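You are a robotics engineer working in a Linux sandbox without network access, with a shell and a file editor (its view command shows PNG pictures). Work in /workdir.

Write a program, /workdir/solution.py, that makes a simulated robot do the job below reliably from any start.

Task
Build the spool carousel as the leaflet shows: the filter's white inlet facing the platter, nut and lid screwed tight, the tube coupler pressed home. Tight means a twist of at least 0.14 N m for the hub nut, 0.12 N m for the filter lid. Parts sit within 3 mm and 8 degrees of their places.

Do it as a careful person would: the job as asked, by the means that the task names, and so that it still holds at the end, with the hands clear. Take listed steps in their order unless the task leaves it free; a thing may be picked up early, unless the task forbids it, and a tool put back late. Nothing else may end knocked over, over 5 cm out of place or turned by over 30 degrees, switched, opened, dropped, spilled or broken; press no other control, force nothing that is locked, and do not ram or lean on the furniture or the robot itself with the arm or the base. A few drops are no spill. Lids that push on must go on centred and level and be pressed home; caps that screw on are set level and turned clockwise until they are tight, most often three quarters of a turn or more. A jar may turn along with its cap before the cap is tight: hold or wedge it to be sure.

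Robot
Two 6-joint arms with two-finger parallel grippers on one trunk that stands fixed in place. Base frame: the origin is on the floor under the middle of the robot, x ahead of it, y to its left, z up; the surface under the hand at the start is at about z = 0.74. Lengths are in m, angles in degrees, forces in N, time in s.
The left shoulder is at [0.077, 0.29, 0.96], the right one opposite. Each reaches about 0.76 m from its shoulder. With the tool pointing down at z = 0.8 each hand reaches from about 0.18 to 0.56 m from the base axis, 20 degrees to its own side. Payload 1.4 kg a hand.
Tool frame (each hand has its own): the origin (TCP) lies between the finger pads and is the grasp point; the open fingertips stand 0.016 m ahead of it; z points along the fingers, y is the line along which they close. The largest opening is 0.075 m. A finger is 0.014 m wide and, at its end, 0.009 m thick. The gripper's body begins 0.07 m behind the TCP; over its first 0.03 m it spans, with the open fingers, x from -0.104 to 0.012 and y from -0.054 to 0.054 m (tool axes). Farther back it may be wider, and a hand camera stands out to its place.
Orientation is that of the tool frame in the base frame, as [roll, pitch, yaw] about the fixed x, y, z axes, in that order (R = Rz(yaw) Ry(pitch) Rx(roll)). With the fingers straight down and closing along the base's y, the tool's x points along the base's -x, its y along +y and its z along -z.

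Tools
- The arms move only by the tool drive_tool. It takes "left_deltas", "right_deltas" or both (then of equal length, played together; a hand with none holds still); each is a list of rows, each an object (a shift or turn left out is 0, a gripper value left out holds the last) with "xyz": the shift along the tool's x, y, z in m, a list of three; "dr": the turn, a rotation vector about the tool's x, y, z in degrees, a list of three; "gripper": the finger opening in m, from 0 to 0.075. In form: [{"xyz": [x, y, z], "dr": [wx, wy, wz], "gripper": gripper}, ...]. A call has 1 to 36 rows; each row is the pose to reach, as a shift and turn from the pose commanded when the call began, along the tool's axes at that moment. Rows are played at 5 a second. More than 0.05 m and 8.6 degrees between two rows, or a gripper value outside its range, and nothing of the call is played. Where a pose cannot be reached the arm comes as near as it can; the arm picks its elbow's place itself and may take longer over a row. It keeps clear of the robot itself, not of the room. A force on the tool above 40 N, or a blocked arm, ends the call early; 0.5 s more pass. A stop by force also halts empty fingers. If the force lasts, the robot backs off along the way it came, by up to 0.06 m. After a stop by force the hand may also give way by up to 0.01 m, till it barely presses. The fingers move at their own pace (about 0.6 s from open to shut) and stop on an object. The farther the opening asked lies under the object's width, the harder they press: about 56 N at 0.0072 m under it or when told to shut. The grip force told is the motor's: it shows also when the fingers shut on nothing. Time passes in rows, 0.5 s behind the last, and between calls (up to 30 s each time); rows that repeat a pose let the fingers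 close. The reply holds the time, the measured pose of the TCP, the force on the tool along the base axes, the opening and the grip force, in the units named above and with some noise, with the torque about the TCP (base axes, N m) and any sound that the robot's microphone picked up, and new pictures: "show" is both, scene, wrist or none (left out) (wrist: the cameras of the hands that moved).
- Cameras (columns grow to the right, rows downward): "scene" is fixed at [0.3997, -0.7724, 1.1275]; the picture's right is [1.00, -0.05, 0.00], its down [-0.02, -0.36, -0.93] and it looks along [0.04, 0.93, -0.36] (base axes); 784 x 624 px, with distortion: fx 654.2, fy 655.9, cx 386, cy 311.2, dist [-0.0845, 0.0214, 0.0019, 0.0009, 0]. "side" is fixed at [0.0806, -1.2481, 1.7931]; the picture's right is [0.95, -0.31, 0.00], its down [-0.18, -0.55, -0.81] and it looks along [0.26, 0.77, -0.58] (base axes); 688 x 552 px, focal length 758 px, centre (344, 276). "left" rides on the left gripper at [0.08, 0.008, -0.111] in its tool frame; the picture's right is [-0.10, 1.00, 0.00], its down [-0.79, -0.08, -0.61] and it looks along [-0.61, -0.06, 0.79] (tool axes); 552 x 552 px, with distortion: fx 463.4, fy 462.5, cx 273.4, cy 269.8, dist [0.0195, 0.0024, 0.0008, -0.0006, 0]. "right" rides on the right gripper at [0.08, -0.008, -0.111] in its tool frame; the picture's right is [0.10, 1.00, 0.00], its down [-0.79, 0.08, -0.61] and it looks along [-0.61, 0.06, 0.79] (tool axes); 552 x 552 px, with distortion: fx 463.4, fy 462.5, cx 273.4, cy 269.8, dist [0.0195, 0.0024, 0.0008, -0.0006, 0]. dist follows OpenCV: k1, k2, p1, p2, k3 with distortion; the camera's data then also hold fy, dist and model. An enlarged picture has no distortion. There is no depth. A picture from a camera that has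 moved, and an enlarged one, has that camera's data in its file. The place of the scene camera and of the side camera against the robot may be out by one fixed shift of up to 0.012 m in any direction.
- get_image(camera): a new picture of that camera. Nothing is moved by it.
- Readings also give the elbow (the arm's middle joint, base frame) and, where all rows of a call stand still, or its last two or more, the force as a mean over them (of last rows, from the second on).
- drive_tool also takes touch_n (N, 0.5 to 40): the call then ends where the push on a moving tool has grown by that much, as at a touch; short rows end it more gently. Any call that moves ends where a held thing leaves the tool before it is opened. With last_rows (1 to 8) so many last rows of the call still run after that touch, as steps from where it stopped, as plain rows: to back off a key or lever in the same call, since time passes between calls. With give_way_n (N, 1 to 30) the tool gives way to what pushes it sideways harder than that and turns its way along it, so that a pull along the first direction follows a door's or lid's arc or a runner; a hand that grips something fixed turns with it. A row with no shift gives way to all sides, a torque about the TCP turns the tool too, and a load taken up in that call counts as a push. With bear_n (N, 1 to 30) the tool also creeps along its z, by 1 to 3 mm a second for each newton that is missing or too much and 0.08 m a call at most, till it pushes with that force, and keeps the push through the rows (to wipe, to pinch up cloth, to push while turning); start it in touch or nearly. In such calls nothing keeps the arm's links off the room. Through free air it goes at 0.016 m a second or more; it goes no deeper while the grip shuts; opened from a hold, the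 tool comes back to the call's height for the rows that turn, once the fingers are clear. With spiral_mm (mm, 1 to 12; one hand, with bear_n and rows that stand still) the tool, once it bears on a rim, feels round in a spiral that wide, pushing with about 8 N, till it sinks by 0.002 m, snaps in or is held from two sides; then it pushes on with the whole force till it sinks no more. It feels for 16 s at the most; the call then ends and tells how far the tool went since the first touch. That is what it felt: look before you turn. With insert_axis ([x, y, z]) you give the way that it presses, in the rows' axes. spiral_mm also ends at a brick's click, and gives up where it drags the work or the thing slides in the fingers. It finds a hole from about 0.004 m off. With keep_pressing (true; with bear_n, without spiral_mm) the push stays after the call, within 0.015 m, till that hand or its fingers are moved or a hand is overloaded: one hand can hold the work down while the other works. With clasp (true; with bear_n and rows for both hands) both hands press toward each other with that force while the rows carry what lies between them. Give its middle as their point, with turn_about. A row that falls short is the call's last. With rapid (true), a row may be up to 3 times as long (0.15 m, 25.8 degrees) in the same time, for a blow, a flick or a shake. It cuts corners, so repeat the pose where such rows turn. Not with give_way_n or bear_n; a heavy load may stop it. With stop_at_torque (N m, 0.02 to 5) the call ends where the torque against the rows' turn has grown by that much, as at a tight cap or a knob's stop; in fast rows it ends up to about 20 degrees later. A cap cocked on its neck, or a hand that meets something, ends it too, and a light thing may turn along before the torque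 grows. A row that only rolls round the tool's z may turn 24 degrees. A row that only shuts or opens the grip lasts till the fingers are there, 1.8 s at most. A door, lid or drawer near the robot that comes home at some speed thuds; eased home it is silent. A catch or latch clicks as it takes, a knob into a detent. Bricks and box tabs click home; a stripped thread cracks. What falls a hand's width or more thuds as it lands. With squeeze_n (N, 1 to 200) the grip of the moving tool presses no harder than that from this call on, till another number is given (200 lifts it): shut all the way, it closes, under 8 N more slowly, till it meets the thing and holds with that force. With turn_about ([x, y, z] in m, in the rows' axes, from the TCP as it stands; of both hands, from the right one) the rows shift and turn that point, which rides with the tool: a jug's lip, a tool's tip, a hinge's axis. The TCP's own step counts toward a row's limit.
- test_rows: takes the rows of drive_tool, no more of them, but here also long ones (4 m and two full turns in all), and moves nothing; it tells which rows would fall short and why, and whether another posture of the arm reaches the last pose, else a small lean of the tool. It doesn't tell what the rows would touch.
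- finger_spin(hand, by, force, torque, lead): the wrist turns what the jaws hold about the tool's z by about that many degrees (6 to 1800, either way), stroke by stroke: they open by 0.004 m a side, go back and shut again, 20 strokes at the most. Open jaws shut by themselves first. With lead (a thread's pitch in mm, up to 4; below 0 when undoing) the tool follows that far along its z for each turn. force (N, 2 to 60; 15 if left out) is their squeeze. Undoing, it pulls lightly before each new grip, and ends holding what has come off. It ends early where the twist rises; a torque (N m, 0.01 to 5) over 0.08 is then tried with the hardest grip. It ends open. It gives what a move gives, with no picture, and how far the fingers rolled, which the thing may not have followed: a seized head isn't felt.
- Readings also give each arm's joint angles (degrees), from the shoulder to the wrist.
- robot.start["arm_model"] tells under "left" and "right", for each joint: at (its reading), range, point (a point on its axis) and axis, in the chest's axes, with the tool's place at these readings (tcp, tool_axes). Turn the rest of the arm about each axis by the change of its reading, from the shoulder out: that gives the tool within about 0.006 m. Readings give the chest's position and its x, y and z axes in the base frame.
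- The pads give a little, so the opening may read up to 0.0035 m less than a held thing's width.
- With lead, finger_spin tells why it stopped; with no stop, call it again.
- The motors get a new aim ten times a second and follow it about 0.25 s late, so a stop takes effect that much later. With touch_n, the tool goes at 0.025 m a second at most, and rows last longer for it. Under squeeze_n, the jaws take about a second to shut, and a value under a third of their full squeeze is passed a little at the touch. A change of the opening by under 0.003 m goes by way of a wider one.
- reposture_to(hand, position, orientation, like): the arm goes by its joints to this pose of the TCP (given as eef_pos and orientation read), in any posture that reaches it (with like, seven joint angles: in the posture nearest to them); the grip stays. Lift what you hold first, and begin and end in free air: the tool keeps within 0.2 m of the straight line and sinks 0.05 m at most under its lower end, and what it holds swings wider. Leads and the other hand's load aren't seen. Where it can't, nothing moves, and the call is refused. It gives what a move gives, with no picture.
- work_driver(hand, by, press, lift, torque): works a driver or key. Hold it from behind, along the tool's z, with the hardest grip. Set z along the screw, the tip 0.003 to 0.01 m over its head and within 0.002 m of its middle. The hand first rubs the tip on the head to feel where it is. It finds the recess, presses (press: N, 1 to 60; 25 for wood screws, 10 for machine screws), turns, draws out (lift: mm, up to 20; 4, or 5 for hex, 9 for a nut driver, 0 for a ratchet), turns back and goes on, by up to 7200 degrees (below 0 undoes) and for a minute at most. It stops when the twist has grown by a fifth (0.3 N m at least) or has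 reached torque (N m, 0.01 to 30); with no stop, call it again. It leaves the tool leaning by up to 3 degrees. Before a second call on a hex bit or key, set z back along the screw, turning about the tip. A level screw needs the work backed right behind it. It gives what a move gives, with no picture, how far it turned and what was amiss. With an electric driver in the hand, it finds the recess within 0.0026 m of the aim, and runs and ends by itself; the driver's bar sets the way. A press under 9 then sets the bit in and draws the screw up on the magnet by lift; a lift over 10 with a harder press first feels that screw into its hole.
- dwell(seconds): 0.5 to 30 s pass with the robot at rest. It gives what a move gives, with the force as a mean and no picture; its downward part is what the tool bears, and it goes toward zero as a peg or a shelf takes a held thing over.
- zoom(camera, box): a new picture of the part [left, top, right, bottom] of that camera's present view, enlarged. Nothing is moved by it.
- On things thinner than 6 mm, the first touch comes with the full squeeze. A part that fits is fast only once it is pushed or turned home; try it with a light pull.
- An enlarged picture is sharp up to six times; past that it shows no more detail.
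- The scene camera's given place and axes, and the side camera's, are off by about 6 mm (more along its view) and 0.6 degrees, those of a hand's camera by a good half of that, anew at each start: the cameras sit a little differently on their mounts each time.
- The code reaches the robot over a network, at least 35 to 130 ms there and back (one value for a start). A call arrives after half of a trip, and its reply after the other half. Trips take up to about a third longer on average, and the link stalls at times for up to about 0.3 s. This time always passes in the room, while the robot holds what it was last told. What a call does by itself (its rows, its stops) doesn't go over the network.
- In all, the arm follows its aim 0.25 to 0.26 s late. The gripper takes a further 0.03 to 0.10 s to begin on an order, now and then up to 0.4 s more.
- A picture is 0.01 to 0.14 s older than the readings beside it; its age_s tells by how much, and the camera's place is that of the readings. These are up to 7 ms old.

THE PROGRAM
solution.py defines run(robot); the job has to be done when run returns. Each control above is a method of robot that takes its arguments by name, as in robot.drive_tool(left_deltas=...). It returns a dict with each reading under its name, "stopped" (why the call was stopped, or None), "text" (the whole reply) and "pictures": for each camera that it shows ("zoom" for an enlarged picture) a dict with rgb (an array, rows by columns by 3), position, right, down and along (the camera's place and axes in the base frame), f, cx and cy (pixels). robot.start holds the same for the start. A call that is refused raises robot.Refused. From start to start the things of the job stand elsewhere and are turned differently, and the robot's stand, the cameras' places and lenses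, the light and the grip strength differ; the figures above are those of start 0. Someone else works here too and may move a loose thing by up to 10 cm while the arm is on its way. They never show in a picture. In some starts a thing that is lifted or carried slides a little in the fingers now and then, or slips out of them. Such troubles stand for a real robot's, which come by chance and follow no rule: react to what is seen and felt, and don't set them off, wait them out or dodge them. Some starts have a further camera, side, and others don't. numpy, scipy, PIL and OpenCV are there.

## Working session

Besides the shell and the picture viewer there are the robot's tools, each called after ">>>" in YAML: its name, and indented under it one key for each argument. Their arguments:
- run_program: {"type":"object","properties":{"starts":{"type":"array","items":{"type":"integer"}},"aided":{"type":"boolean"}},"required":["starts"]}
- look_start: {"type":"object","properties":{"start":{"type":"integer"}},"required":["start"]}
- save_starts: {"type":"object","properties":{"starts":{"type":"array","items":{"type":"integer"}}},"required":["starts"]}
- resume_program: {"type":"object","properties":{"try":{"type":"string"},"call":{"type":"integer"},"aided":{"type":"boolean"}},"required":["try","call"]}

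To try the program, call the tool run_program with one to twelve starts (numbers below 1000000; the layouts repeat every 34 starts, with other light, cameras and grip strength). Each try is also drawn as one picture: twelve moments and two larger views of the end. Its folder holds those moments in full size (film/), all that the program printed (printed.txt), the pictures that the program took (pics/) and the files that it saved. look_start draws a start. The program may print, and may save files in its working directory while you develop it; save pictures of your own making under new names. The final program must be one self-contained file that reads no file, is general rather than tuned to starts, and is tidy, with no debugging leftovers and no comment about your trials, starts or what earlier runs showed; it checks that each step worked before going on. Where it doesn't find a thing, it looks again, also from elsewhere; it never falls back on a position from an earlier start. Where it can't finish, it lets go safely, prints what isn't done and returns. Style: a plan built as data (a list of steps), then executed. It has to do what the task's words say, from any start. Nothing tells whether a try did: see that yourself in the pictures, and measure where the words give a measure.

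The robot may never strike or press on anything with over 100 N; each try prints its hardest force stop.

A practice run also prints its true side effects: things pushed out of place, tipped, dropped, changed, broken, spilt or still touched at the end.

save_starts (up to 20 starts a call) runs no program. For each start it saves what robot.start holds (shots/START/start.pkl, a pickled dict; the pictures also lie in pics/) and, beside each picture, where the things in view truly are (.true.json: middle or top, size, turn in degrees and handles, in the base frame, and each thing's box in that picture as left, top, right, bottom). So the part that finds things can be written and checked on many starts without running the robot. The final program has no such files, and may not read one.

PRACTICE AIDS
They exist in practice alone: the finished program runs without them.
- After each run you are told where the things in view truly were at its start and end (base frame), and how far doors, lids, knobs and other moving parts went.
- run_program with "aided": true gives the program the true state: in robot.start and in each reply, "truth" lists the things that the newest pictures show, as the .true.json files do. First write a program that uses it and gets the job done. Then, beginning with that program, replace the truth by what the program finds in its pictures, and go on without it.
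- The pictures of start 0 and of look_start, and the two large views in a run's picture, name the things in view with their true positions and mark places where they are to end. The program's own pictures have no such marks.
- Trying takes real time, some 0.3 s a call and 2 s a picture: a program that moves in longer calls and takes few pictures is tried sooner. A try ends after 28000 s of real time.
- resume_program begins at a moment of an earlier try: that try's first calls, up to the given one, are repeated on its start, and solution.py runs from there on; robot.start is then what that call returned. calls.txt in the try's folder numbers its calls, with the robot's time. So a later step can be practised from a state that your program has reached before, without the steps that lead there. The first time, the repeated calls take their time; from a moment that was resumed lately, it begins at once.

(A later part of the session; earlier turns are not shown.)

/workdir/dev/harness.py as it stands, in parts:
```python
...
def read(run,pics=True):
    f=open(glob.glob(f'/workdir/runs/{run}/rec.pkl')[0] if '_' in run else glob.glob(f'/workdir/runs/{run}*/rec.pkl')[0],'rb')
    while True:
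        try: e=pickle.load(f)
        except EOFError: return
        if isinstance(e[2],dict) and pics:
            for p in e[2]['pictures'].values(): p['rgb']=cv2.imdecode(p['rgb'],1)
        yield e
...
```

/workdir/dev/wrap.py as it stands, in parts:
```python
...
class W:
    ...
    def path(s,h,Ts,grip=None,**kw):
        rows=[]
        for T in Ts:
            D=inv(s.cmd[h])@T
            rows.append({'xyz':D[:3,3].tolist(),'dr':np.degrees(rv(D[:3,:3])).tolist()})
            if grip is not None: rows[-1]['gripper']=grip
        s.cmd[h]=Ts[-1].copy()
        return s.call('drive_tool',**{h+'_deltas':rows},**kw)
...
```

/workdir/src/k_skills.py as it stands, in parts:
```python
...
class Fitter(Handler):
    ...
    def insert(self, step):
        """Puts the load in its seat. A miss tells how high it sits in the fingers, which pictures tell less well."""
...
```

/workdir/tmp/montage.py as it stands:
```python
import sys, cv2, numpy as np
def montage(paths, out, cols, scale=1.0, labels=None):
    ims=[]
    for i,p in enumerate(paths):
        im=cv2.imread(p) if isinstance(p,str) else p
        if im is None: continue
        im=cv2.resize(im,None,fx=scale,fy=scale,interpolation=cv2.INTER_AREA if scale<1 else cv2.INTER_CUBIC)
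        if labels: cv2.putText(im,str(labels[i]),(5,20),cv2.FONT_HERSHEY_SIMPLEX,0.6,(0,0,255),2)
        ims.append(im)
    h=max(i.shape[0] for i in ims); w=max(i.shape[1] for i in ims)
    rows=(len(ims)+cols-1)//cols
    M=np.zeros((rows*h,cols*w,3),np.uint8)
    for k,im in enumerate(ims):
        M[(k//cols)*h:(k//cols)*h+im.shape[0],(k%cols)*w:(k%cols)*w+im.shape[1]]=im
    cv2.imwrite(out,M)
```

```bash
cd /workdir && grep -n -E "turn |push|back|shut cmd|ease|range" runs/022_start5/log.txt | cut -c1-250 | tail -42; echo; grep -n -E "turn |push|back|shut cmd|ease|range" runs/022_start10/log.txt | cut -c1-230 | head -24
```

```text
117:[128] push cmd 0 lag -0.1 [ 1.4  -0.37  3.88] F [-3.   1.5  2.7] M [-0.02 -0.01  0.  ] J6lag 0.06 w 33.9 [('base', [0.74, 0.807], 102.0), ('sing', [0.812, 0.85], 103.0), (' nut', [0.74, 0.752], -64.0)]  []
118:[129] push cmd 0 lag -0.1 [ 1.2  -0.02  3.49] F [-0.2  0.7  5.5] M [-0.05 -0.04 -0.02] J6lag 0.05 w 33.9 [('base', [0.74, 0.807], 102.0), ('sing', [0.811, 0.85], 103.0), (' nut', [0.74, 0.752], -64.0)]  []
119:[130] range -160 80 [ 13.45  24.73 102.2   58.83  87.45  33.87]
120:[131] turn 30 cmd -30 lag -0.4 [ 1.95 -0.53  3.53] F [0.  1.3 3.8] M [-0.01 -0.01  0.09] J6lag -0.63 w 33.9 [('base', [0.74, 0.807], 102.0), ('sing', [0.811, 0.85], 96.0), (' nut', [0.74, 0.752], -64.0)]  []
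121:[132] turn 60 cmd -60 lag -0.1 [ 1.54 -0.65  3.64] F [ 3.4 -0.7  4.6] M [-0.07  0.04  0.06] J6lag -0.45 w 33.9 [('base', [0.74, 0.807], 102.0), ('sing', [0.811, 0.85], 96.0), (' nut', [0.74, 0.752], -64.0)]  []
122:[133] turn 90 cmd -90 lag -0.5 [ 1.65 -0.87  3.56] F [ 3.6 -1.5  3.2] M [-0.04  0.01  0.06] J6lag -0.63 w 33.9 [('base', [0.74, 0.807], 102.0), ('sing', [0.812, 0.85], 96.0), (' nut', [0.74, 0.752], -64.0)]  []
123:[134] turn 120 cmd -120 lag -0.3 [ 1.28 -0.85  3.41] F [ 5.1 -1.5  3.8] M [-0.01  0.05  0.05] J6lag -0.46 w 33.9 [('base', [0.74, 0.807], 102.0), ('sing', [0.812, 0.85], 96.0), (' nut', [0.74, 0.752], -64.0)]  []
124:[135] turn 150 cmd -150 lag -0.6 [1.09 0.49 3.07] F [-0.9 -0.6  2.4] M [-0.04 -0.04  0.07] J6lag -0.67 w 33.9 [('base', [0.74, 0.807], 102.0), ('sing', [0.812, 0.85], 96.0), (' nut', [0.74, 0.752], -64.0)]  []
125:[138] back cmd 70 lag 0.3 [ 0.18 -1.95  4.49] F [3.2 1.3 0.5] M [ 0.02  0.04 -0.03] J6lag 0.35 w 41.4 [('base', [0.74, 0.807], 102.0), ('sing', [0.812, 0.85], 98.0), (' nut', [0.74, 0.752], -64.0)]  []
126:[139] shut cmd 70 lag 0.3 [-0.08 -1.76  4.52] F [-1.   0.1 -0.5] M [ 0.   -0.01 -0.01] J6lag -0.01 w 33.9 [('base', [0.74, 0.807], 102.0), ('sing', [0.812, 0.85], 98.0), (' nut', [0.74, 0.752], -64.0)]  []
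127:[140] turn 180 cmd 40 lag -0.2 [0.93 0.36 4.02] F [-0.3  0.5  3.9] M [-0.08 -0.01  0.14] J6lag -0.39 w 33.9 [('base', [0.74, 0.807], 102.0), ('sing', [0.812, 0.85], 96.0), (' nut', [0.74, 0.752], -64.0)]  []
128:[141] turn 210 cmd 10 lag -0.4 [ 1.22 -0.06  3.69] F [-3.7  2.2  3.6] M [-0.05 -0.07  0.1 ] J6lag -0.66 w 33.9 [('base', [0.74, 0.807], 102.0), ('sing', [0.812, 0.85], 96.0), (' nut', [0.74, 0.752], -64.0)]  []
129:[142] turn 240 cmd -20 lag -0.3 [ 1.5  -0.05  3.3 ] F [-3.2  2.   3.8] M [-0.03 -0.06  0.03] J6lag -0.47 w 33.9 [('base', [0.74, 0.807], 102.0), ('sing', [0.812, 0.85], 96.0), (' nut', [0.74, 0.752], -64.0)]  []
130:[143] turn 270 cmd -50 lag -0.5 [ 1.89 -0.16  3.06] F [ 4.4 -1.6  4.1] M [0.01 0.05 0.06] J6lag -0.67 w 33.9 [('base', [0.74, 0.807], 102.0), ('sing', [0.812, 0.85], 96.0), (' nut', [0.74, 0.752], -64.0)]  []
131:[144] turn 300 cmd -80 lag -0.5 [ 1.61 -0.47  3.64] F [ 3.6 -0.5  4.4] M [0.   0.04 0.03] J6lag -0.76 w 33.9 [('base', [0.74, 0.807], 102.0), ('sing', [0.812, 0.85], 96.0), (' nut', [0.74, 0.752], -64.0)]  []
132:[145] turn 330 cmd -110 lag -0.2 [ 1.59 -0.74  3.05] F [ 3.6 -2.6  4.1] M [ 0.03 -0.05  0.07] J6lag -0.39 w 33.9 [('base', [0.74, 0.807], 102.0), ('sing', [0.812, 0.85], 96.0), (' nut', [0.74, 0.752], -64.0)]  []
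133:[146] turn 360 cmd -140 lag -0.2 [ 1.25 -1.25  2.8 ] F [ 3.3 -0.9  3.9] M [-0.03  0.01  0.09] J6lag -0.54 w 33.9 [('base', [0.74, 0.807], 102.0), ('sing', [0.812, 0.85], 96.0), (' nut', [0.74, 0.752], -64.0)]  []
134:[149] back cmd 80 lag 0.3 [-0.84 -0.26  3.66] F [5.2 0.1 0.7] M [-0.08  0.01 -0.04] J6lag 0.40 w 41.8 [('base', [0.74, 0.807], 102.0), ('sing', [0.812, 0.85], 99.0), (' nut', [0.74, 0.752], -64.0)]  []
135:[150] shut cmd 80 lag 0.1 [-1.04  0.5   3.67] F [-1.3  0.3  0.1] M [ 0.02 -0.01 -0.03] J6lag -0.02 w 33.6 [('base', [0.74, 0.807], 102.0), ('sing', [0.812, 0.85], 99.0), (' nut', [0.74, 0.752], -64.0)]  []
136:[151] turn 390 cmd 50 lag -0.0 [0.14 0.16 2.87] F [-3.3  0.9  2.8] M [ 0.01 -0.06  0.05] J6lag -0.48 w 33.6 [('base', [0.74, 0.807], 102.0), ('sing', [0.812, 0.85], 96.0), (' nut', [0.74, 0.752], -64.0)]  []
137:[152] turn 420 cmd 20 lag -0.2 [1.74 1.21 2.61] F [-3.9  2.2  3.8] M [ 0.01 -0.01  0.08] J6lag -0.47 w 33.6 [('base', [0.74, 0.807], 102.0), ('sing', [0.812, 0.85], 96.0), (' nut', [0.74, 0.752], -64.0)]  []
138:[153] turn 450 cmd -10 lag -0.5 [2.42 0.75 2.56] F [-3.   1.8  3. ] M [-0.03 -0.02  0.1 ] J6lag -0.74 w 33.6 [('base', [0.74, 0.807], 102.0), ('sing', [0.812, 0.85], 96.0), (' nut', [0.74, 0.752], -64.0)]  []
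139:[154] turn 480 cmd -40 lag -0.6 [ 3.32 -0.05  2.12] F [-2.3  1.3  3.4] M [-0.06 -0.05  0.07] J6lag -0.74 w 33.6 [('base', [0.74, 0.807], 102.0), ('sing', [0.811, 0.85], 96.0), (' nut', [0.74, 0.752], -64.0)]  []
140:[155] turn 510 cmd -70 lag -0.5 [ 3.14 -1.46  2.48] F [ 2.9 -1.5  4.3] M [ 0.01 -0.02  0.08] J6lag -0.77 w 33.6 [('base', [0.74, 0.807], 102.0), ('sing', [0.811, 0.85], 96.0), (' nut', [0.74, 0.752], -64.0)]  []
141:[156] turn 540 cmd -100 lag -0.1 [ 2.08 -2.11  2.18] F [ 5.8 -2.5  3.2] M [0.02 0.06 0.09] J6lag -0.47 w 33.6 [('base', [0.74, 0.807], 102.0), ('sing', [0.812, 0.85], 96.0), (' nut', [0.74, 0.752], -64.0)]  []
142:[157] turn 570 cmd -130 lag -0.3 [ 1.56 -2.2   2.2 ] F [ 2.6 -2.5  2.8] M [0.02 0.   0.09] J6lag -0.56 w 33.6 [('base', [0.74, 0.807], 102.0), ('sing', [0.811, 0.85], 96.0), (' nut', [0.74, 0.752], -64.0)]  []
143:[158] turn 600 cmd -160 lag -0.1 [ 0.31 -2.01  1.73] F [ 3.8 -3.6  2.5] M [ 0.05 -0.02  0.04] J6lag -0.44 w 33.6 [('base', [0.74, 0.807], 102.0), ('sing', [0.812, 0.85], 96.0), (' nut', [0.74, 0.752], -64.0)]  []
144:[161] back cmd 80 lag 0.4 [ 0.2  -0.75  2.38] F [3.2 0.5 0.2] M [-0.03  0.07 -0.06] J6lag 0.42 w 41.9 [('base', [0.74, 0.807], 102.0), ('sing', [0.812, 0.85], 98.0), (' nut', [0.74, 0.752], -64.0)]  []
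145:[162] shut cmd 80 lag 0.4 [ 0.16 -0.68  2.5 ] F [-0.8  0.8 -0.3] M [-0.04  0.01  0.03] J6lag 0.03 w 33.6 [('base', [0.74, 0.807], 102.0), ('sing', [0.812, 0.85], 98.0), (' nut', [0.74, 0.752], -64.0)]  []
146:[163] turn 630 cmd 50 lag -0.1 [ 0.73 -0.39  1.58] F [-1.6  0.4  3.2] M [0.   0.   0.08] J6lag -0.54 w 33.6 [('base', [0.74, 0.807], 102.0), ('sing', [0.812, 0.85], 96.0), (' nut', [0.74, 0.752], -64.0)]  []
147:[164] turn 660 cmd 20 lag -0.6 [1.9  0.46 1.25] F [-3.2  1.3  3.3] M [-0.07 -0.03  0.06] J6lag -0.79 w 33.6 [('base', [0.74, 0.807], 102.0), ('sing', [0.812, 0.85], 96.0), (' nut', [0.74, 0.752], -64.0)]  []
148:[165] turn 690 cmd -10 lag -0.1 [ 2.11 -0.01  1.06] F [-2.9  2.3  3.2] M [-0.04 -0.03  0.04] J6lag -0.42 w 33.6 [('base', [0.74, 0.807], 102.0), ('sing', [0.812, 0.85], 96.0), (' nut', [0.74, 0.752], -64.0)]  []
149:[166] turn 720 cmd -40 lag -1.0 [ 2.6  -0.56  0.94] F [-1.6  1.3  4.3] M [-0.04 -0.03  0.12] J6lag -1.02 w 33.6 [('base', [0.74, 0.807], 102.0), ('sing', [0.812, 0.85], 93.0), (' nut', [0.74, 0.752], -64.0)]  []
150:[167] turn 750 cmd -70 lag -2.6 [ 1.69 -0.9   1.11] F [-0.7  2.1  2.3] M [-0.04  0.06  0.39] J6lag -2.45 w 33.6 [('base', [0.74, 0.807], 102.0), ('sing', [0.812, 0.85], 84.0), (' nut', [0.74, 0.752], -64.0)]  []
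151:[169] ease cmd -70 lag -3.9 [ 1.19 -0.74  1.73] F [-2.3  2.5  0.5] M [-0.07 -0.01  0.26] J6lag -1.38 w 33.6 [('base', [0.74, 0.807], 102.0), ('sing', [0.812, 0.85], 85.0), (' nut', [0.74, 0.752], -64.0)]  []

279:[317] push cmd 0 lag -0.1 [1.29 0.16 6.47] F [ 3.5 -0.1  2.1] M [ 0.07  0.13 -0.02] J6lag -0.20 w 26.3 [('base', [0.74, 0.807], -90.0), ('sing', [0.74, 0.778], -175.0), (' nut', [0.801, 0.813], -14.0)]  []
280:[318] push cmd 0 lag -0.1 [1.12 0.08 5.42] F [-1.3  1.6  6.9] M [ 0.05 -0.04  0.04] J6lag -0.10 w 26.3 [('base', [0.74, 0.807], -90.0), ('sing', [0.74, 0.778], -175.0), (' nut', [0.801, 0.813], -14.0)]  []
281:[319] range -170 70 [27.48 36.64 98.19 56.05 81.45 36.12]
282:[320] turn 30 cmd -30 lag -0.2 [0.69 0.28 6.01] F [-2.6  3.2  3.9] M [-0.03 -0.08  0.07] J6lag -0.51 w 26.3 [('base', [0.74, 0.807], -90.0), ('sing', [0.74, 0.778], -175.0), (' nut', [0.801, 0.813], -44.0)]  []
283:[321] turn 60 cmd -60 lag -0.3 [ 1.25 -0.15  6.08] F [ 3.1 -3.1  2.9] M [-0.04 -0.02  0.07] J6lag -0.62 w 26.3 [('base', [0.74, 0.807], -90.0), ('sing', [0.74, 0.778], -175.0), (' nut', [0.801, 0.813], -74.0)]  []
284:[322] turn 90 cmd -90 lag -0.6 [0.53 0.31 6.  ] F [ 2.5 -1.6  1.8] M [ 0.12 -0.09  0.06] J6lag -0.80 w 26.3 [('base', [0.74, 0.807], -90.0), ('sing', [0.74, 0.778], -175.0), (' nut', [0.801, 0.813], -103.0)]  []
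285:[323] turn 120 cmd -120 lag -0.7 [0.41 0.38 5.95] F [ 2.4 -1.9  3.5] M [ 0.01 -0.02  0.07] J6lag -1.04 w 26.3 [('base', [0.74, 0.807], -90.0), ('sing', [0.74, 0.778], -175.0), (' nut', [0.801, 0.813], -133.0)]  []
286:[324] turn 150 cmd -150 lag -0.7 [0.47 1.03 5.7 ] F [ 1.2 -2.2  3. ] M [-0.14 -0.14  0.07] J6lag -0.89 w 26.3 [('base', [0.74, 0.807], -90.0), ('sing', [0.74, 0.778], -175.0), (' nut', [0.801, 0.813], -163.0)]  []
287:[327] back cmd 66 lag 0.3 [-1.31 -3.67  6.79] F [ 3.6 -1.  -1.5] M [ 0.04  0.04 -0.01] J6lag -0.08 w 34.5 [('base', [0.74, 0.807], -90.0), ('sing', [0.74, 0.778], -175.0), (' nut', [0.801, 0.813], -163.0)]  []
288:[328] shut cmd 66 lag 0.2 [-0.46 -3.92  6.2 ] F [0.6 1.  0.3] M [-0.05  0.02 -0.01] J6lag -0.18 w 26.3 [('base', [0.74, 0.807], -90.0), ('sing', [0.74, 0.778], -175.0), (' nut', [0.801, 0.813], -163.0)]  []
289:[329] turn 180 cmd 36 lag -0.4 [-1.08 -0.67  4.98] F [-3.2  0.1  4.7] M [ 0.05 -0.03  0.07] J6lag -0.76 w 26.3 [('base', [0.74, 0.807], -90.0), ('sing', [0.74, 0.778], -175.0), (' nut', [0.8, 0.813], 167.0)]  []
290:[330] turn 210 cmd 6 lag -0.3 [-2.07 -0.08  4.84] F [-4.   3.4  4. ] M [-0.17 -0.17  0.06] J6lag -0.56 w 26.3 [('base', [0.74, 0.807], -90.0), ('sing', [0.74, 0.778], -175.0), (' nut', [0.8, 0.812], 137.0)]  []
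291:[331] turn 240 cmd -24 lag -0.4 [-1.96  1.23  4.71] F [-2.5  2.4  5.2] M [0.05 0.04 0.1 ] J6lag -0.48 w 26.3 [('base', [0.74, 0.807], -90.0), ('sing', [0.74, 0.778], -175.0), (' nut', [0.8, 0.812], 107.0)]  []
292:[332] turn 270 cmd -54 lag -0.3 [-1.21  2.05  4.91] F [ 3.9 -1.1  2.6] M [-0.17  0.15  0.05] J6lag -0.53 w 26.3 [('base', [0.74, 0.807], -90.0), ('sing', [0.74, 0.778], -175.0), (' nut', [0.8, 0.812], 77.0)]  []
293:[333] turn 300 cmd -84 lag -0.5 [-0.08  2.86  4.86] F [ 2.  -1.9  3.1] M [-0.12  0.02  0.08] J6lag -0.79 w 26.3 [('base', [0.74, 0.807], -90.0), ('sing', [0.74, 0.778], -175.0), (' nut', [0.8, 0.812], 47.0)]  []
294:[334] turn 330 cmd -114 lag -0.9 [0.98 3.37 4.95] F [ 3.8 -2.9  2.3] M [ 0.01 -0.03  0.08] J6lag -1.06 w 26.3 [('base', [0.74, 0.807], -90.0), ('sing', [0.74, 0.778], -175.0), (' nut', [0.8, 0.812], 18.0)]  []
295:[335] turn 360 cmd -144 lag -0.9 [2.36 2.81 4.77] F [ 2.8 -2.2  2.4] M [ 0.02 -0.13  0.05] J6lag -1.08 w 26.3 [('base', [0.74, 0.807], -90.0), ('sing', [0.74, 0.778], -175.0), (' nut', [0.8, 0.812], -12.0)]  []
296:[338] back cmd 36 lag -0.0 [0.1  0.64 6.04] F [ 2.7 -1.6 -1. ] M [ 0.06  0.01 -0.05] J6lag 0.13 w 34.4 [('base', [0.74, 0.807], -90.0), ('sing', [0.74, 0.778], -175.0), (' nut', [0.8, 0.812], -12.0)]  []
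297:[339] shut cmd 36 lag -0.1 [-0.13  0.57  5.86] F [-3.1 -0.3 -0.2] M [0.01 0.03 0.07] J6lag -0.07 w 26.5 [('base', [0.74, 0.807], -90.0), ('sing', [0.74, 0.778], -175.0), (' nut', [0.8, 0.812], -12.0)]  []
298:[340] turn 390 cmd 6 lag -0.6 [0.72 0.41 4.95] F [ 1.4 -1.2  3.1] M [0.25 0.15 0.1 ] J6lag -0.92 w 26.6 [('base', [0.74, 0.807], -90.0), ('sing', [0.74, 0.778], -175.0), (' nut', [0.8, 0.812], -41.0)]  []
299:[341] turn 420 cmd -24 lag -0.2 [0.24 0.55 4.71] F [-3.3  3.1  4.5] M [ 0.05 -0.02  0.1 ] J6lag -0.63 w 26.6 [('base', [0.74, 0.807], -90.0), ('sing', [0.74, 0.778], -175.0), (' nut', [0.8, 0.812], -72.0)]  []
300:[342] turn 450 cmd -54 lag -0.6 [0.89 0.52 4.94] F [ 3.3 -1.1  3.2] M [-0.04  0.01  0.1 ] J6lag -0.83 w 26.6 [('base', [0.74, 0.807], -90.0), ('sing', [0.74, 0.778], -175.0), (' nut', [0.8, 0.812], -101.0)]  []
301:[343] turn 480 cmd -84 lag -0.4 [0.73 0.63 4.67] F [ 3.3 -2.9  2.7] M [ 0.01 -0.01  0.06] J6lag -0.61 w 26.6 [('base', [0.74, 0.807], -90.0), ('sing', [0.74, 0.778], -175.0), (' nut', [0.799, 0.811], -131.0)]  []
302:[344] turn 510 cmd -114 lag -0.5 [0.72 1.07 4.75] F [ 1.3 -0.9  3.7] M [ 0.01 -0.2   0.05] J6lag -0.65 w 26.6 [('base', [0.74, 0.807], -90.0), ('sing', [0.74, 0.778], -175.0), (' nut', [0.799, 0.811], -161.0)]  []
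```

```bash
cd /workdir && cat runs/022_start10/log.txt | grep -v -E "turn |push|back|shut cmd|ease|range" | cut -c1-170 | sed -n 20,140p
```

```text
[38] found ball 0.92 [ 357.55 -264.    740.  ] 
[38] found ball 0.83 [203.83 113.83 740.  ] 
[38] STEP 0 cage t 126.5 97.1
[38] cage left 0.66 at 302 365 765 yaw 16 pitch -10 
[40]   measure cage 0.88 0.99 918 (-0.2 0.1 0.6 | 0.1 -0.1 0.0)
[40]   grasp 0.66 at 300 365 765 yaw 16 pitch -10
[43]   measure cage 0.86 0.99 804 (-0.1 0.3 0.1 | 0.1 0.0 -0.0)
[43]   grasp 0.66 at 300 366 765 yaw 16 pitch -10
[44]   down [0.22 0.23 0.19]
[45]   shut 22.6 26.6 [0.56 0.47 0.26]
[46]   put 0.63 at 315 106 854 yaw -41 pitch -10
[48]   held 0.84 749 (0.6 0.0 0.2 | -0.2 -0.1 0.1)
[48]   base 0.90 286 (-0.4 0.5 0.0 | 0.1 0.0 -0.0) z 0.0
[48]   close 0.92 560 (0.0 -0.1 0.0 | 0.0 -0.0 0.0)
[52]   settled [-0.2   0.45 65.55]
[54]   held 0.84 755 (0.4 0.2 -0.1 | -0.1 0.0 0.1)
[54]   base 0.91 259 (-0.3 -0.2 -0.2 | -0.1 0.1 0.0) z -0.2
[54]   close 0.93 500 (0.1 -0.0 -0.0 | 0.1 0.0 0.0)
[54]   before [-0.03  0.87 65.53]
[56]   sunk to 55: [ 0.33 -0.24 55.61] [-0.2 -0.8  1.9] truth: [{'name': 'carousel base', 'centre': [0.315, 0.081, 0.773], 'size': [0.212, 0.144, 0.067], 'yaw': -90.0, 't
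[57]   sunk to 0: [-0.34  0.    0.69] [-0.3  0.4  3.1] truth: [{'name': 'carousel base', 'centre': [0.315, 0.081, 0.773], 'size': [0.212, 0.144, 0.067], 'yaw': -90.0, 'ti
[59]   base 0.87 265 (0.3 0.1 0.7 | -0.1 -0.1 0.0) z 0.5
[60]   check 0.89 0.99 863 (-0.3 -0.2 0.3 | -0.0 -0.0 0.0)
[61] STEP 1 ball t 189.5 97.1
[61] ball left 2.04 at 371 207 760 yaw -20 pitch -5 
[63]   measure ball 0.97 1.00 40 (0.8 3.6 -0.4 | 0.0 -0.0 1.2)
[63]   grasp 2.04 at 371 208 760 yaw -19 pitch -5
[66]   measure ball 0.98 1.00 40 (0.2 2.0 -0.3 | 0.0 -0.0 0.4)
[66]   grasp 2.04 at 371 210 760 yaw -18 pitch -5
[68]   down [-0.46  0.49  1.1 ]
[69]   shut 17.3 26.0 [-0.78  0.66  1.21]
[70]   put 0.49 at 344 80 837 yaw -41 pitch -5
[72]   held 0.86 27 (0.8 0.1 0.0 | -0.0 0.5 0.0)
[72]   base 0.93 289 (-0.3 0.1 -0.4 | 0.0 -0.0 0.0) z 0.1
[72]   close 0.94 399 (0.0 0.1 0.1 | 0.0 0.0 -0.0)
[73]   measure cage 0.86 0.97 664 (-0.3 -0.3 0.1 | -0.0 -0.1 0.0)
[77]   settled [-0.09 -0.19  8.6 ]
[79]   held 0.78 27 (0.4 0.2 0.2 | -0.1 0.3 -0.0)
[79]   base 0.87 232 (-0.2 -0.0 -0.2 | -0.0 -0.1 -0.0) z -0.0
[79]   close 0.87 251 (0.1 -0.1 -0.2 | -0.1 -0.0 -0.0)
[80]   measure cage 0.82 0.97 604 (-0.1 0.1 0.2 | 0.0 -0.0 0.0)
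[80]   before [-0.19  0.07  8.85]
[82]   sunk to 4: [-0.54 -0.13  5.02] [-0.2 -1.   1. ] truth: [{'name': 'carousel base', 'centre': [0.315, 0.081, 0.773], 'size': [0.212, 0.144, 0.067], 'yaw': -90.0, 'ti
[84]   base 0.90 274 (-0.3 -0.5 0.5 | 0.1 0.0 -0.1) z 0.4
[85]   check 0.97 1.00 40 (0.5 -0.1 -0.0 | -0.4 1.3 -7.4)
[86] STEP 2 ball t 228.0 97.1
[86] ball left 2.13 at 310 -94 760 yaw -80 pitch -0 
[88]   measure ball 0.87 1.00 40 (-0.2 5.0 -0.4 | -0.0 -0.0 7.9)
[88]   grasp 2.11 at 312 -93 760 yaw -82 pitch 0
[91]   measure ball 0.89 1.00 40 (-0.4 0.0 0.0 | 0.0 -0.0 0.1)
[91]   grasp 2.11 at 312 -93 760 yaw -82 pitch 0
[94]   down [ 0.4  -0.17  0.68]
[95]   shut 17.4 25.4 [ 1.58 -2.09  4.13]
[96]   put 0.08 at 354 119 838 yaw -21 pitch -5
[98]   held 0.81 27 (-0.5 0.3 -1.1 | -0.1 -0.3 -0.0)
[98]   base 0.84 168 (1.1 0.4 -0.2 | -0.0 -0.0 0.1) z 0.1
[98]   close 0.87 275 (0.0 0.1 0.1 | -0.0 -0.0 0.0)
[99]   measure cage 0.86 0.98 717 (0.1 -0.1 -0.1 | -0.0 -0.0 -0.0)
[100]   settled [-0.29 -0.84  8.95]
[102]   held 0.99 27 (-0.5 0.1 -1.2 | -0.0 -0.3 -0.0)
[102]   base 0.89 125 (-0.7 -0.0 -0.4 | 0.0 0.0 0.0) z -0.1
[102]   close 0.91 145 (0.1 0.0 0.0 | 0.0 -0.1 -0.0)
[103]   measure cage 0.83 0.99 661 (-0.1 -0.0 -0.0 | 0.1 0.1 0.0)
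[103]   before [ 0.36 -1.    9.27]
[105]   sunk to 4: [0.6  0.01 2.04] [0.2 0.4 0.3] truth: [{'name': 'carousel base', 'centre': [0.315, 0.081, 0.773], 'size': [0.212, 0.144, 0.067], 'yaw': -90.0, 'tilt': 
[107]   base 0.89 126 (-0.6 -0.5 0.6 | -0.1 0.1 0.0) z 0.5
[108]   check 0.90 1.00 40 (0.3 0.4 -0.0 | -1.1 0.6 -3.2)
[109] STEP 3 ball t 262.0 97.1
[109] ball left 2.91 at 207 116 760 yaw 40 pitch -20 
[111]   measure ball 1.00 1.00 40 (-0.6 3.6 -0.6 | 0.0 0.0 0.0)
[111]   grasp 2.96 at 206 120 759 yaw 40 pitch -20
[114]   measure ball 1.00 1.00 40 (0.8 0.8 0.3 | 0.0 0.0 -0.0)
[114]   grasp 2.99 at 207 121 760 yaw 40 pitch -20
[115]   down [-0.18 -0.44  2.17]
[116]   shut 17.3 25.6 [-0.06 -0.79  2.65]
[117]   put 0.38 at 320 148 838 yaw 39 pitch -5
[119]   held 0.76 28 (-0.1 0.7 0.0 | -0.3 -0.0 -0.0)
[119]   base 0.99 137 (0.8 0.1 -0.4 | 0.0 -0.1 0.0) z 0.1
[119]   close 0.96 242 (0.0 0.0 -0.1 | -0.1 -0.1 0.0)
[120]   measure cage 0.87 0.99 723 (-0.1 0.1 0.1 | -0.1 -0.1 -0.1)
[121]   settled [-0.78 -0.02  7.74]
[123]   held 0.82 27 (-0.2 0.4 -0.1 | -0.2 -0.1 -0.0)
[123]   base 0.97 127 (-0.2 -0.7 0.5 | -0.0 -0.0 -0.0) z 0.5
[123]   close 0.97 141 (-0.0 0.0 0.0 | 0.0 -0.0 0.0)
[124]   measure cage 0.84 0.99 647 (0.0 0.0 -0.0 | -0.0 0.1 0.0)
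[124]   before [-0.57  0.33  7.19]
[126]   sunk to 4: [-1.47  0.68  3.42] [-1.3  0.4  1.2] truth: [{'name': 'carousel base', 'centre': [0.315, 0.081, 0.773], 'size': [0.212, 0.144, 0.067], 'yaw': -90.0, 't
[128]   base 0.97 127 (-0.7 0.2 0.1 | 0.0 0.1 -0.0) z 0.6
[129]   check 0.95 1.00 40 (-0.8 -0.4 -0.0 | -0.2 -1.6 -8.4)
[130] STEP 4 ball t 295.2 97.1
[130] ball right 3.00 at 359 -264 760 yaw 0 pitch -5 
[133]   measure ball 0.97 1.00 40 (0.9 1.8 -0.0 | 0.0 0.0 0.0)
[133]   grasp 3.00 at 359 -262 760 yaw 0 pitch -5
[136]   measure ball 0.97 1.00 40 (0.1 0.2 -0.1 | 0.0 0.0 0.0)
[136]   grasp 3.00 at 359 -262 760 yaw 0 pitch -5
[137]   down [ 0.09 -0.66  0.39]
[138]   shut 17.3 25.6 [ 0.06 -0.67  0.85]
[139]   put 1.62 at 280 133 837 yaw 89 pitch 5
[141]   held 0.77 28 (2.1 0.5 0.2 | -0.2 1.2 0.1)
[141]   base 0.91 140 (1.9 1.4 0.0 | 0.1 0.1 -0.1) z 0.7
[141]   close 0.91 244 (-0.1 0.0 0.0 | 0.1 -0.0 -0.0)
[142]   measure cage 0.79 0.99 652 (0.3 0.0 0.0 | 0.1 -0.0 0.7)
[146]   settled [0.77 0.08 7.7 ]
[148]   held 0.96 27 (2.0 0.6 0.8 | -0.2 1.2 -0.0)
[148]   base 0.93 122 (-1.2 -0.3 -1.4 | -0.1 0.2 0.0) z -0.7
[148]   close 0.91 140 (-0.0 0.0 0.0 | 0.1 0.0 -0.1)
[149]   measure cage 0.80 0.99 655 (0.0 0.0 -0.1 | -0.1 0.0 0.1)
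[149]   before [2.   0.31 9.52]
[151]   sunk to 4: [1.   0.13 4.35] [2.8 4.5 1.5] truth: [{'name': 'carousel base', 'centre': [0.315, 0.081, 0.773], 'size': [0.212, 0.144, 0.067], 'yaw': -90.0, 'tilt': 
[153]   base 0.86 124 (0.2 0.4 1.2 | 0.1 -0.1 0.1) z 0.5
[154]   check 1.00 1.00 40 (0.4 -0.6 -0.1 | 0.6 1.0 4.3)
[155] STEP 5 ball t 300.3 337.8
[155] ball right 3.37 at 525 -135 760 yaw -10 pitch 5 
[157]   measure ball 0.92 1.00 40 (4.4 3.5 0.2 | 0.0 0.0 0.1)
[157]   grasp 3.57 at 528 -130 761 yaw -10 pitch 5
[160]   measure ball 0.81 1.00 40 (-0.0 -1.4 -0.1 | -0.0 -0.0 -4.6)
[160]   grasp 3.49 at 528 -131 761 yaw -14 pitch 5
[165]   down [-1.4  -0.47 -2.54]
[166]   shut 17.5 26.4 [-0.45  0.14 -1.53]
[167]   put 3.59 at 272 94 834 yaw 20 pitch 0
[169]   held 0.89 28 (-0.0 0.4 -0.4 | -0.1 -0.0 -0.0)
```

```bash
cd /workdir && cat dev/lib.py && python3 - <<'E'
import sys;sys.path.insert(0,'dev')
from harness import *
for i,e in enumerate(read('022_start5',False)):
    if isinstance(e[2],dict) and e[2].get('heard'): print(i,repr(e[2]['heard']))
for i,e in enumerate(read('022_start21',False)):
    if isinstance(e[2],dict) and (e[2].get('heard') or e[2].get('stopped')): print(i,repr(e[2].get('heard')),e[2].get('stopped'))
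E
grep -n "press" runs/022_start5/log.txt | cut -c1-100 | tail -22; df -h /workdir | tail -1; du -sh runs
```

```text
"""loads the src files into one namespace (development only)"""
import glob,os,sys,pickle,time
sys.path.insert(0,'/workdir/tmp')
from montage import montage
for _f in sorted(glob.glob('/workdir/src/[a-y]_*.py')):
    exec(compile(open(_f).read(),_f,'exec'),globals())
np.set_printoptions(precision=2,suppress=True,linewidth=190)
def overlay(view,items,sc=1.0,box=None,r=1):
    im=cv2.resize(view.rgb[:,:,::-1].copy(),None,fx=sc,fy=sc,interpolation=cv2.INTER_CUBIC)
    for k,it in enumerate(items):
        shape,T=it[:2];P,D,w=outline(view,shape,T,it[2] if len(it)>2 else ())
        if len(P)==0: continue
        for p,x in zip(view.project(apply(T,P)),w):
            cv2.circle(im,tuple(int(round(v*8)) for v in (p+.5)*sc-.5),8*r,[(0,0,255),(255,0,255),(0,255,0)][k%3] if x>.9 else (255,128,0),-1,cv2.LINE_AA,3)
    if box is not None:
        c=(view.project(box[0])*sc).astype(int);h=int(box[1]/view.pixel_size(box[0])*sc)
        im=cv2.getRectSubPix(im,(2*h,2*h),tuple(map(float,c)));im=cv2.resize(im,(box[2],box[2]),interpolation=cv2.INTER_AREA)
    return im
from harness import *
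def load_run(run):
    """calibrated arms and all wrist views of a run"""
    out=pickle.load(open(f'/workdir/runs/{run}/out.pkl','rb'));R=Replay(run)
    A={h:Arm(R,h,s) for h,s in(('left',1),('right',-1))}
    for h,a in A.items(): a.mount=out[h]['mount'];a.white=out[h]['white'];a.adjust(out[h]['errors'])
    V={}
    for i,(nm,kw,r) in enumerate(read(run)):
        if nm in('drive_tool','reposture_to') and isinstance(r,dict):
            h=kw.get('hand') or ('left' if 'left_deltas' in kw else 'right');a=A[h];a.take(r)
            if h in r['pictures']: V[i]=a.look();V[i].who=h
    for h,a in A.items():
        balance_white(a,[v for v in V.values() if v.who==h][:8])
    for i,v in V.items(): V[i]=A[v.who].view(*v.source);V[i].who=v.who
    return out,A,V
import json,re
NAMES={'ball cage':'cage','spool platter':'platter','ball bearing':'bearing','brass washer':'washer','filter post':'post','hub adapter':'adapter','filter housing':'housing','hub nut':'nut','felt wiper':'felt','steel ball':'ball','carousel base':'base'}
def truth(run,base):
    """true start poses, carried into the frame in which the base is at `base`"""
    s=int(re.search(r'start(\d+)',run).group(1))%34
    th=json.load(open(f'/workdir/shots/{s}/pics/000_scene.true.json'))['things']
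    P=[(NAMES.get(t['name'],t['name']),pose(rot(UP*t['yaw']*DEG),[*t['centre'][:2],t['foot_top_z'][0]]),t) for t in th]
    G=base@inv(P[0][1]@at(-34))
    return [(n,G@T,t) for n,T,t in P[1:]]
def mosaic(V,h=0,xr=(.8,.1),yr=(.62,-.62),px=.001):
    X,Y=np.meshgrid(np.arange(*xr,-px),np.arange(*yr,-px),indexing='ij');P=np.stack([X,Y,0*X+TABLE+h],-1)
    acc=np.zeros(P.shape);best=np.zeros(X.shape)
    for v in V:
        uv=v.project(P);ok=cv2.resize(v.shows(P[::5,::5].reshape(-1,3)).reshape(P[::5,::5].shape[:2]).astype(np.uint8),X.shape[::-1],interpolation=cv2.INTER_NEAREST)>0
        w=ok/(.1+np.linalg.norm(P[...,:2]-v.eye[:2],axis=-1));m=w>best;best[m]=w[m];acc[m]=v.sample(v.balanced,uv)[m]
    return np.clip(acc[:,:,::-1]*1.1,0,255).astype(np.uint8)
def shots(run,match):
    """(entry, view) for the debug pictures of a run whose text matches"""
    f=open(f'/workdir/runs/{run}/fits.pkl','rb');E=[]
    while True:
        try:E.append(pickle.load(f))
        except EOFError:break
    E=[e for e in E if re.search(match,e['text'])];want={e['n'] for e in E}|{e['n']-1 for e in E};pics={};n=-1
    for nm,kw,r in read(run,False):
        if isinstance(r,dict):
            n+=1
            if n in want: pics[n]=r['pictures']
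    for e in E:
        wide=e['text'].startswith('base')
        c=[p for k in(e['n'],e['n']-1) for nm,p in pics.get(k,{}).items() if (nm!='zoom')==wide]
        if not c: continue
        p=dict(c[0],rgb=cv2.imdecode(c[0]['rgb'],1))
        v=View(p,e['place'],[(Hand(e['opening']),e['tool']),(SHELF,np.eye(4))],e.get('white',(.85,.87,.78)));v.tool=e['tool'];v.source=(p,None,None,e['opening'])
        k,T,ot=e['poses'][0];e.update(kind=k,T=T,others=[(SHAPES[a],b) for a,b in ot]);yield e,v
def log(*a): print(*a)
def show(*a): pass
def side_look(*a): pass
def step_text(T,T0,axes=None):
    d=difference(T,T0);d=d if axes is None else axes.T@d
    return '(%.1f %.1f %.1f | %.1f %.1f %.1f)'%(*d[:3]/MM,*d[3:]/DEG)
def tool_text(T): return 'at %.0f %.0f %.0f yaw %.0f pitch %.0f'%(*T[:3,3]/MM,bearing(T[:3,1])/DEG-90,-np.arctan2(T[2,0],-T[2,2])/DEG)
class _U(pickle.Unpickler):
    def persistent_load(s,k): return None if k=='robot' else globals()[k]
def state(run,step):
    """the bench as it was at a checkpoint"""
    t=[float(re.search(r' t ([\d.]+)',l).group(1)) for l in open(f'/workdir/runs/{run}/log.txt') if f'CHECKPOINT step {step} ' in l][0]
    F=sorted(glob.glob('/workdir/state/%.2f_*'%t),key=lambda f:abs(os.path.getmtime(f)-os.path.getmtime(f'/workdir/runs/{run}/log.txt')))
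    if len(F)>1:
        keys={'%.2f_%.4f_%.4f'%(r['t'],r['left_eef_pos'][0],r['right_eef_pos'][0]) for nm,kw,r in read(run,False) if nm=='dwell'};F=[f for f in F if os.path.basename(f)[:-4] in keys]
    return _U(open(F[0],'rb')).load()[0]
191 'snap'
300 None stopped in row 4 (left hand): the held thing left the tool; the commanded pose is now the measured one
41:[59]   press 3 [ 0.73 -0.47  2.35] [ 2.6 -0.7  0.3] truth: [{'name': 'carousel base', 'centre': [
42:[60]   press 7 [ 0.34 -0.46  0.54] [1.9 0.4 1.9] truth: [{'name': 'carousel base', 'centre': [0.3
43:[61]   press 10 [ 0.11 -0.55 -1.13] [ 0.2 -0.1  5.6] truth: [{'name': 'carousel base', 'centre': 
44:[62]   press 10 [ 0.33 -0.79 -1.19] [-1.8  1.2 10.3] truth: [{'name': 'carousel base', 'centre': 
45:[63]   press 0 [ 1.34 -0.42 -0.56] [-0.5  0.7  1.8] truth: [{'name': 'carousel base', 'centre': [
67:[84]   press 3 [ 0.3  -0.99 -1.1 ] [-2.4  1.1  1.7] truth: [{'name': 'carousel base', 'centre': [
68:[85]   press 7 [ 0.68 -1.51 -1.47] [ 2.  -1.8  4.9] truth: [{'name': 'carousel base', 'centre': [
69:[86]   press 10 [ 0.38 -0.98 -1.85] [ 2.8 -3.2  9. ] truth: [{'name': 'carousel base', 'centre': 
70:[87]   press 10 [ 0.99 -1.18 -2.16] [-3.3  0.9 10.6] truth: [{'name': 'carousel base', 'centre': 
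71:[88]   press 0 [ 0.47  0.7  -0.58] [ 2.7 -1.4 -0.1] truth: [{'name': 'carousel base', 'centre': [
174:[189]   press 3 [ 0.53 -0.49  4.76] [-2.9  0.4  2.1] truth: [{'name': 'carousel base', 'centre':
175:[190]   press 7 [ 1.8  -1.09  2.94] [ 3.5 -2.   6.3] truth: [{'name': 'carousel base', 'centre':
176:[191]   press 11 [ 2.09 -1.34 -0.66] [1.  0.2 8.1] heard: snap truth: [{'name': 'carousel base',
177:[192]   press 15 [ 2.03 -1.08 -1.69] [-2.7  1.1 14. ] truth: [{'name': 'carousel base', 'centre'
178:[193]   press 15 [ 1.55 -1.29 -1.72] [ 1.2 -0.6 15.5] truth: [{'name': 'carousel base', 'centre'
179:[194]   press 0 [-1.92  0.65  0.45] [ 2.7 -2.2  1.2] truth: [{'name': 'carousel base', 'centre':
/dev/vda        252G  6.0G   76G   8% /
3.2G	runs
```

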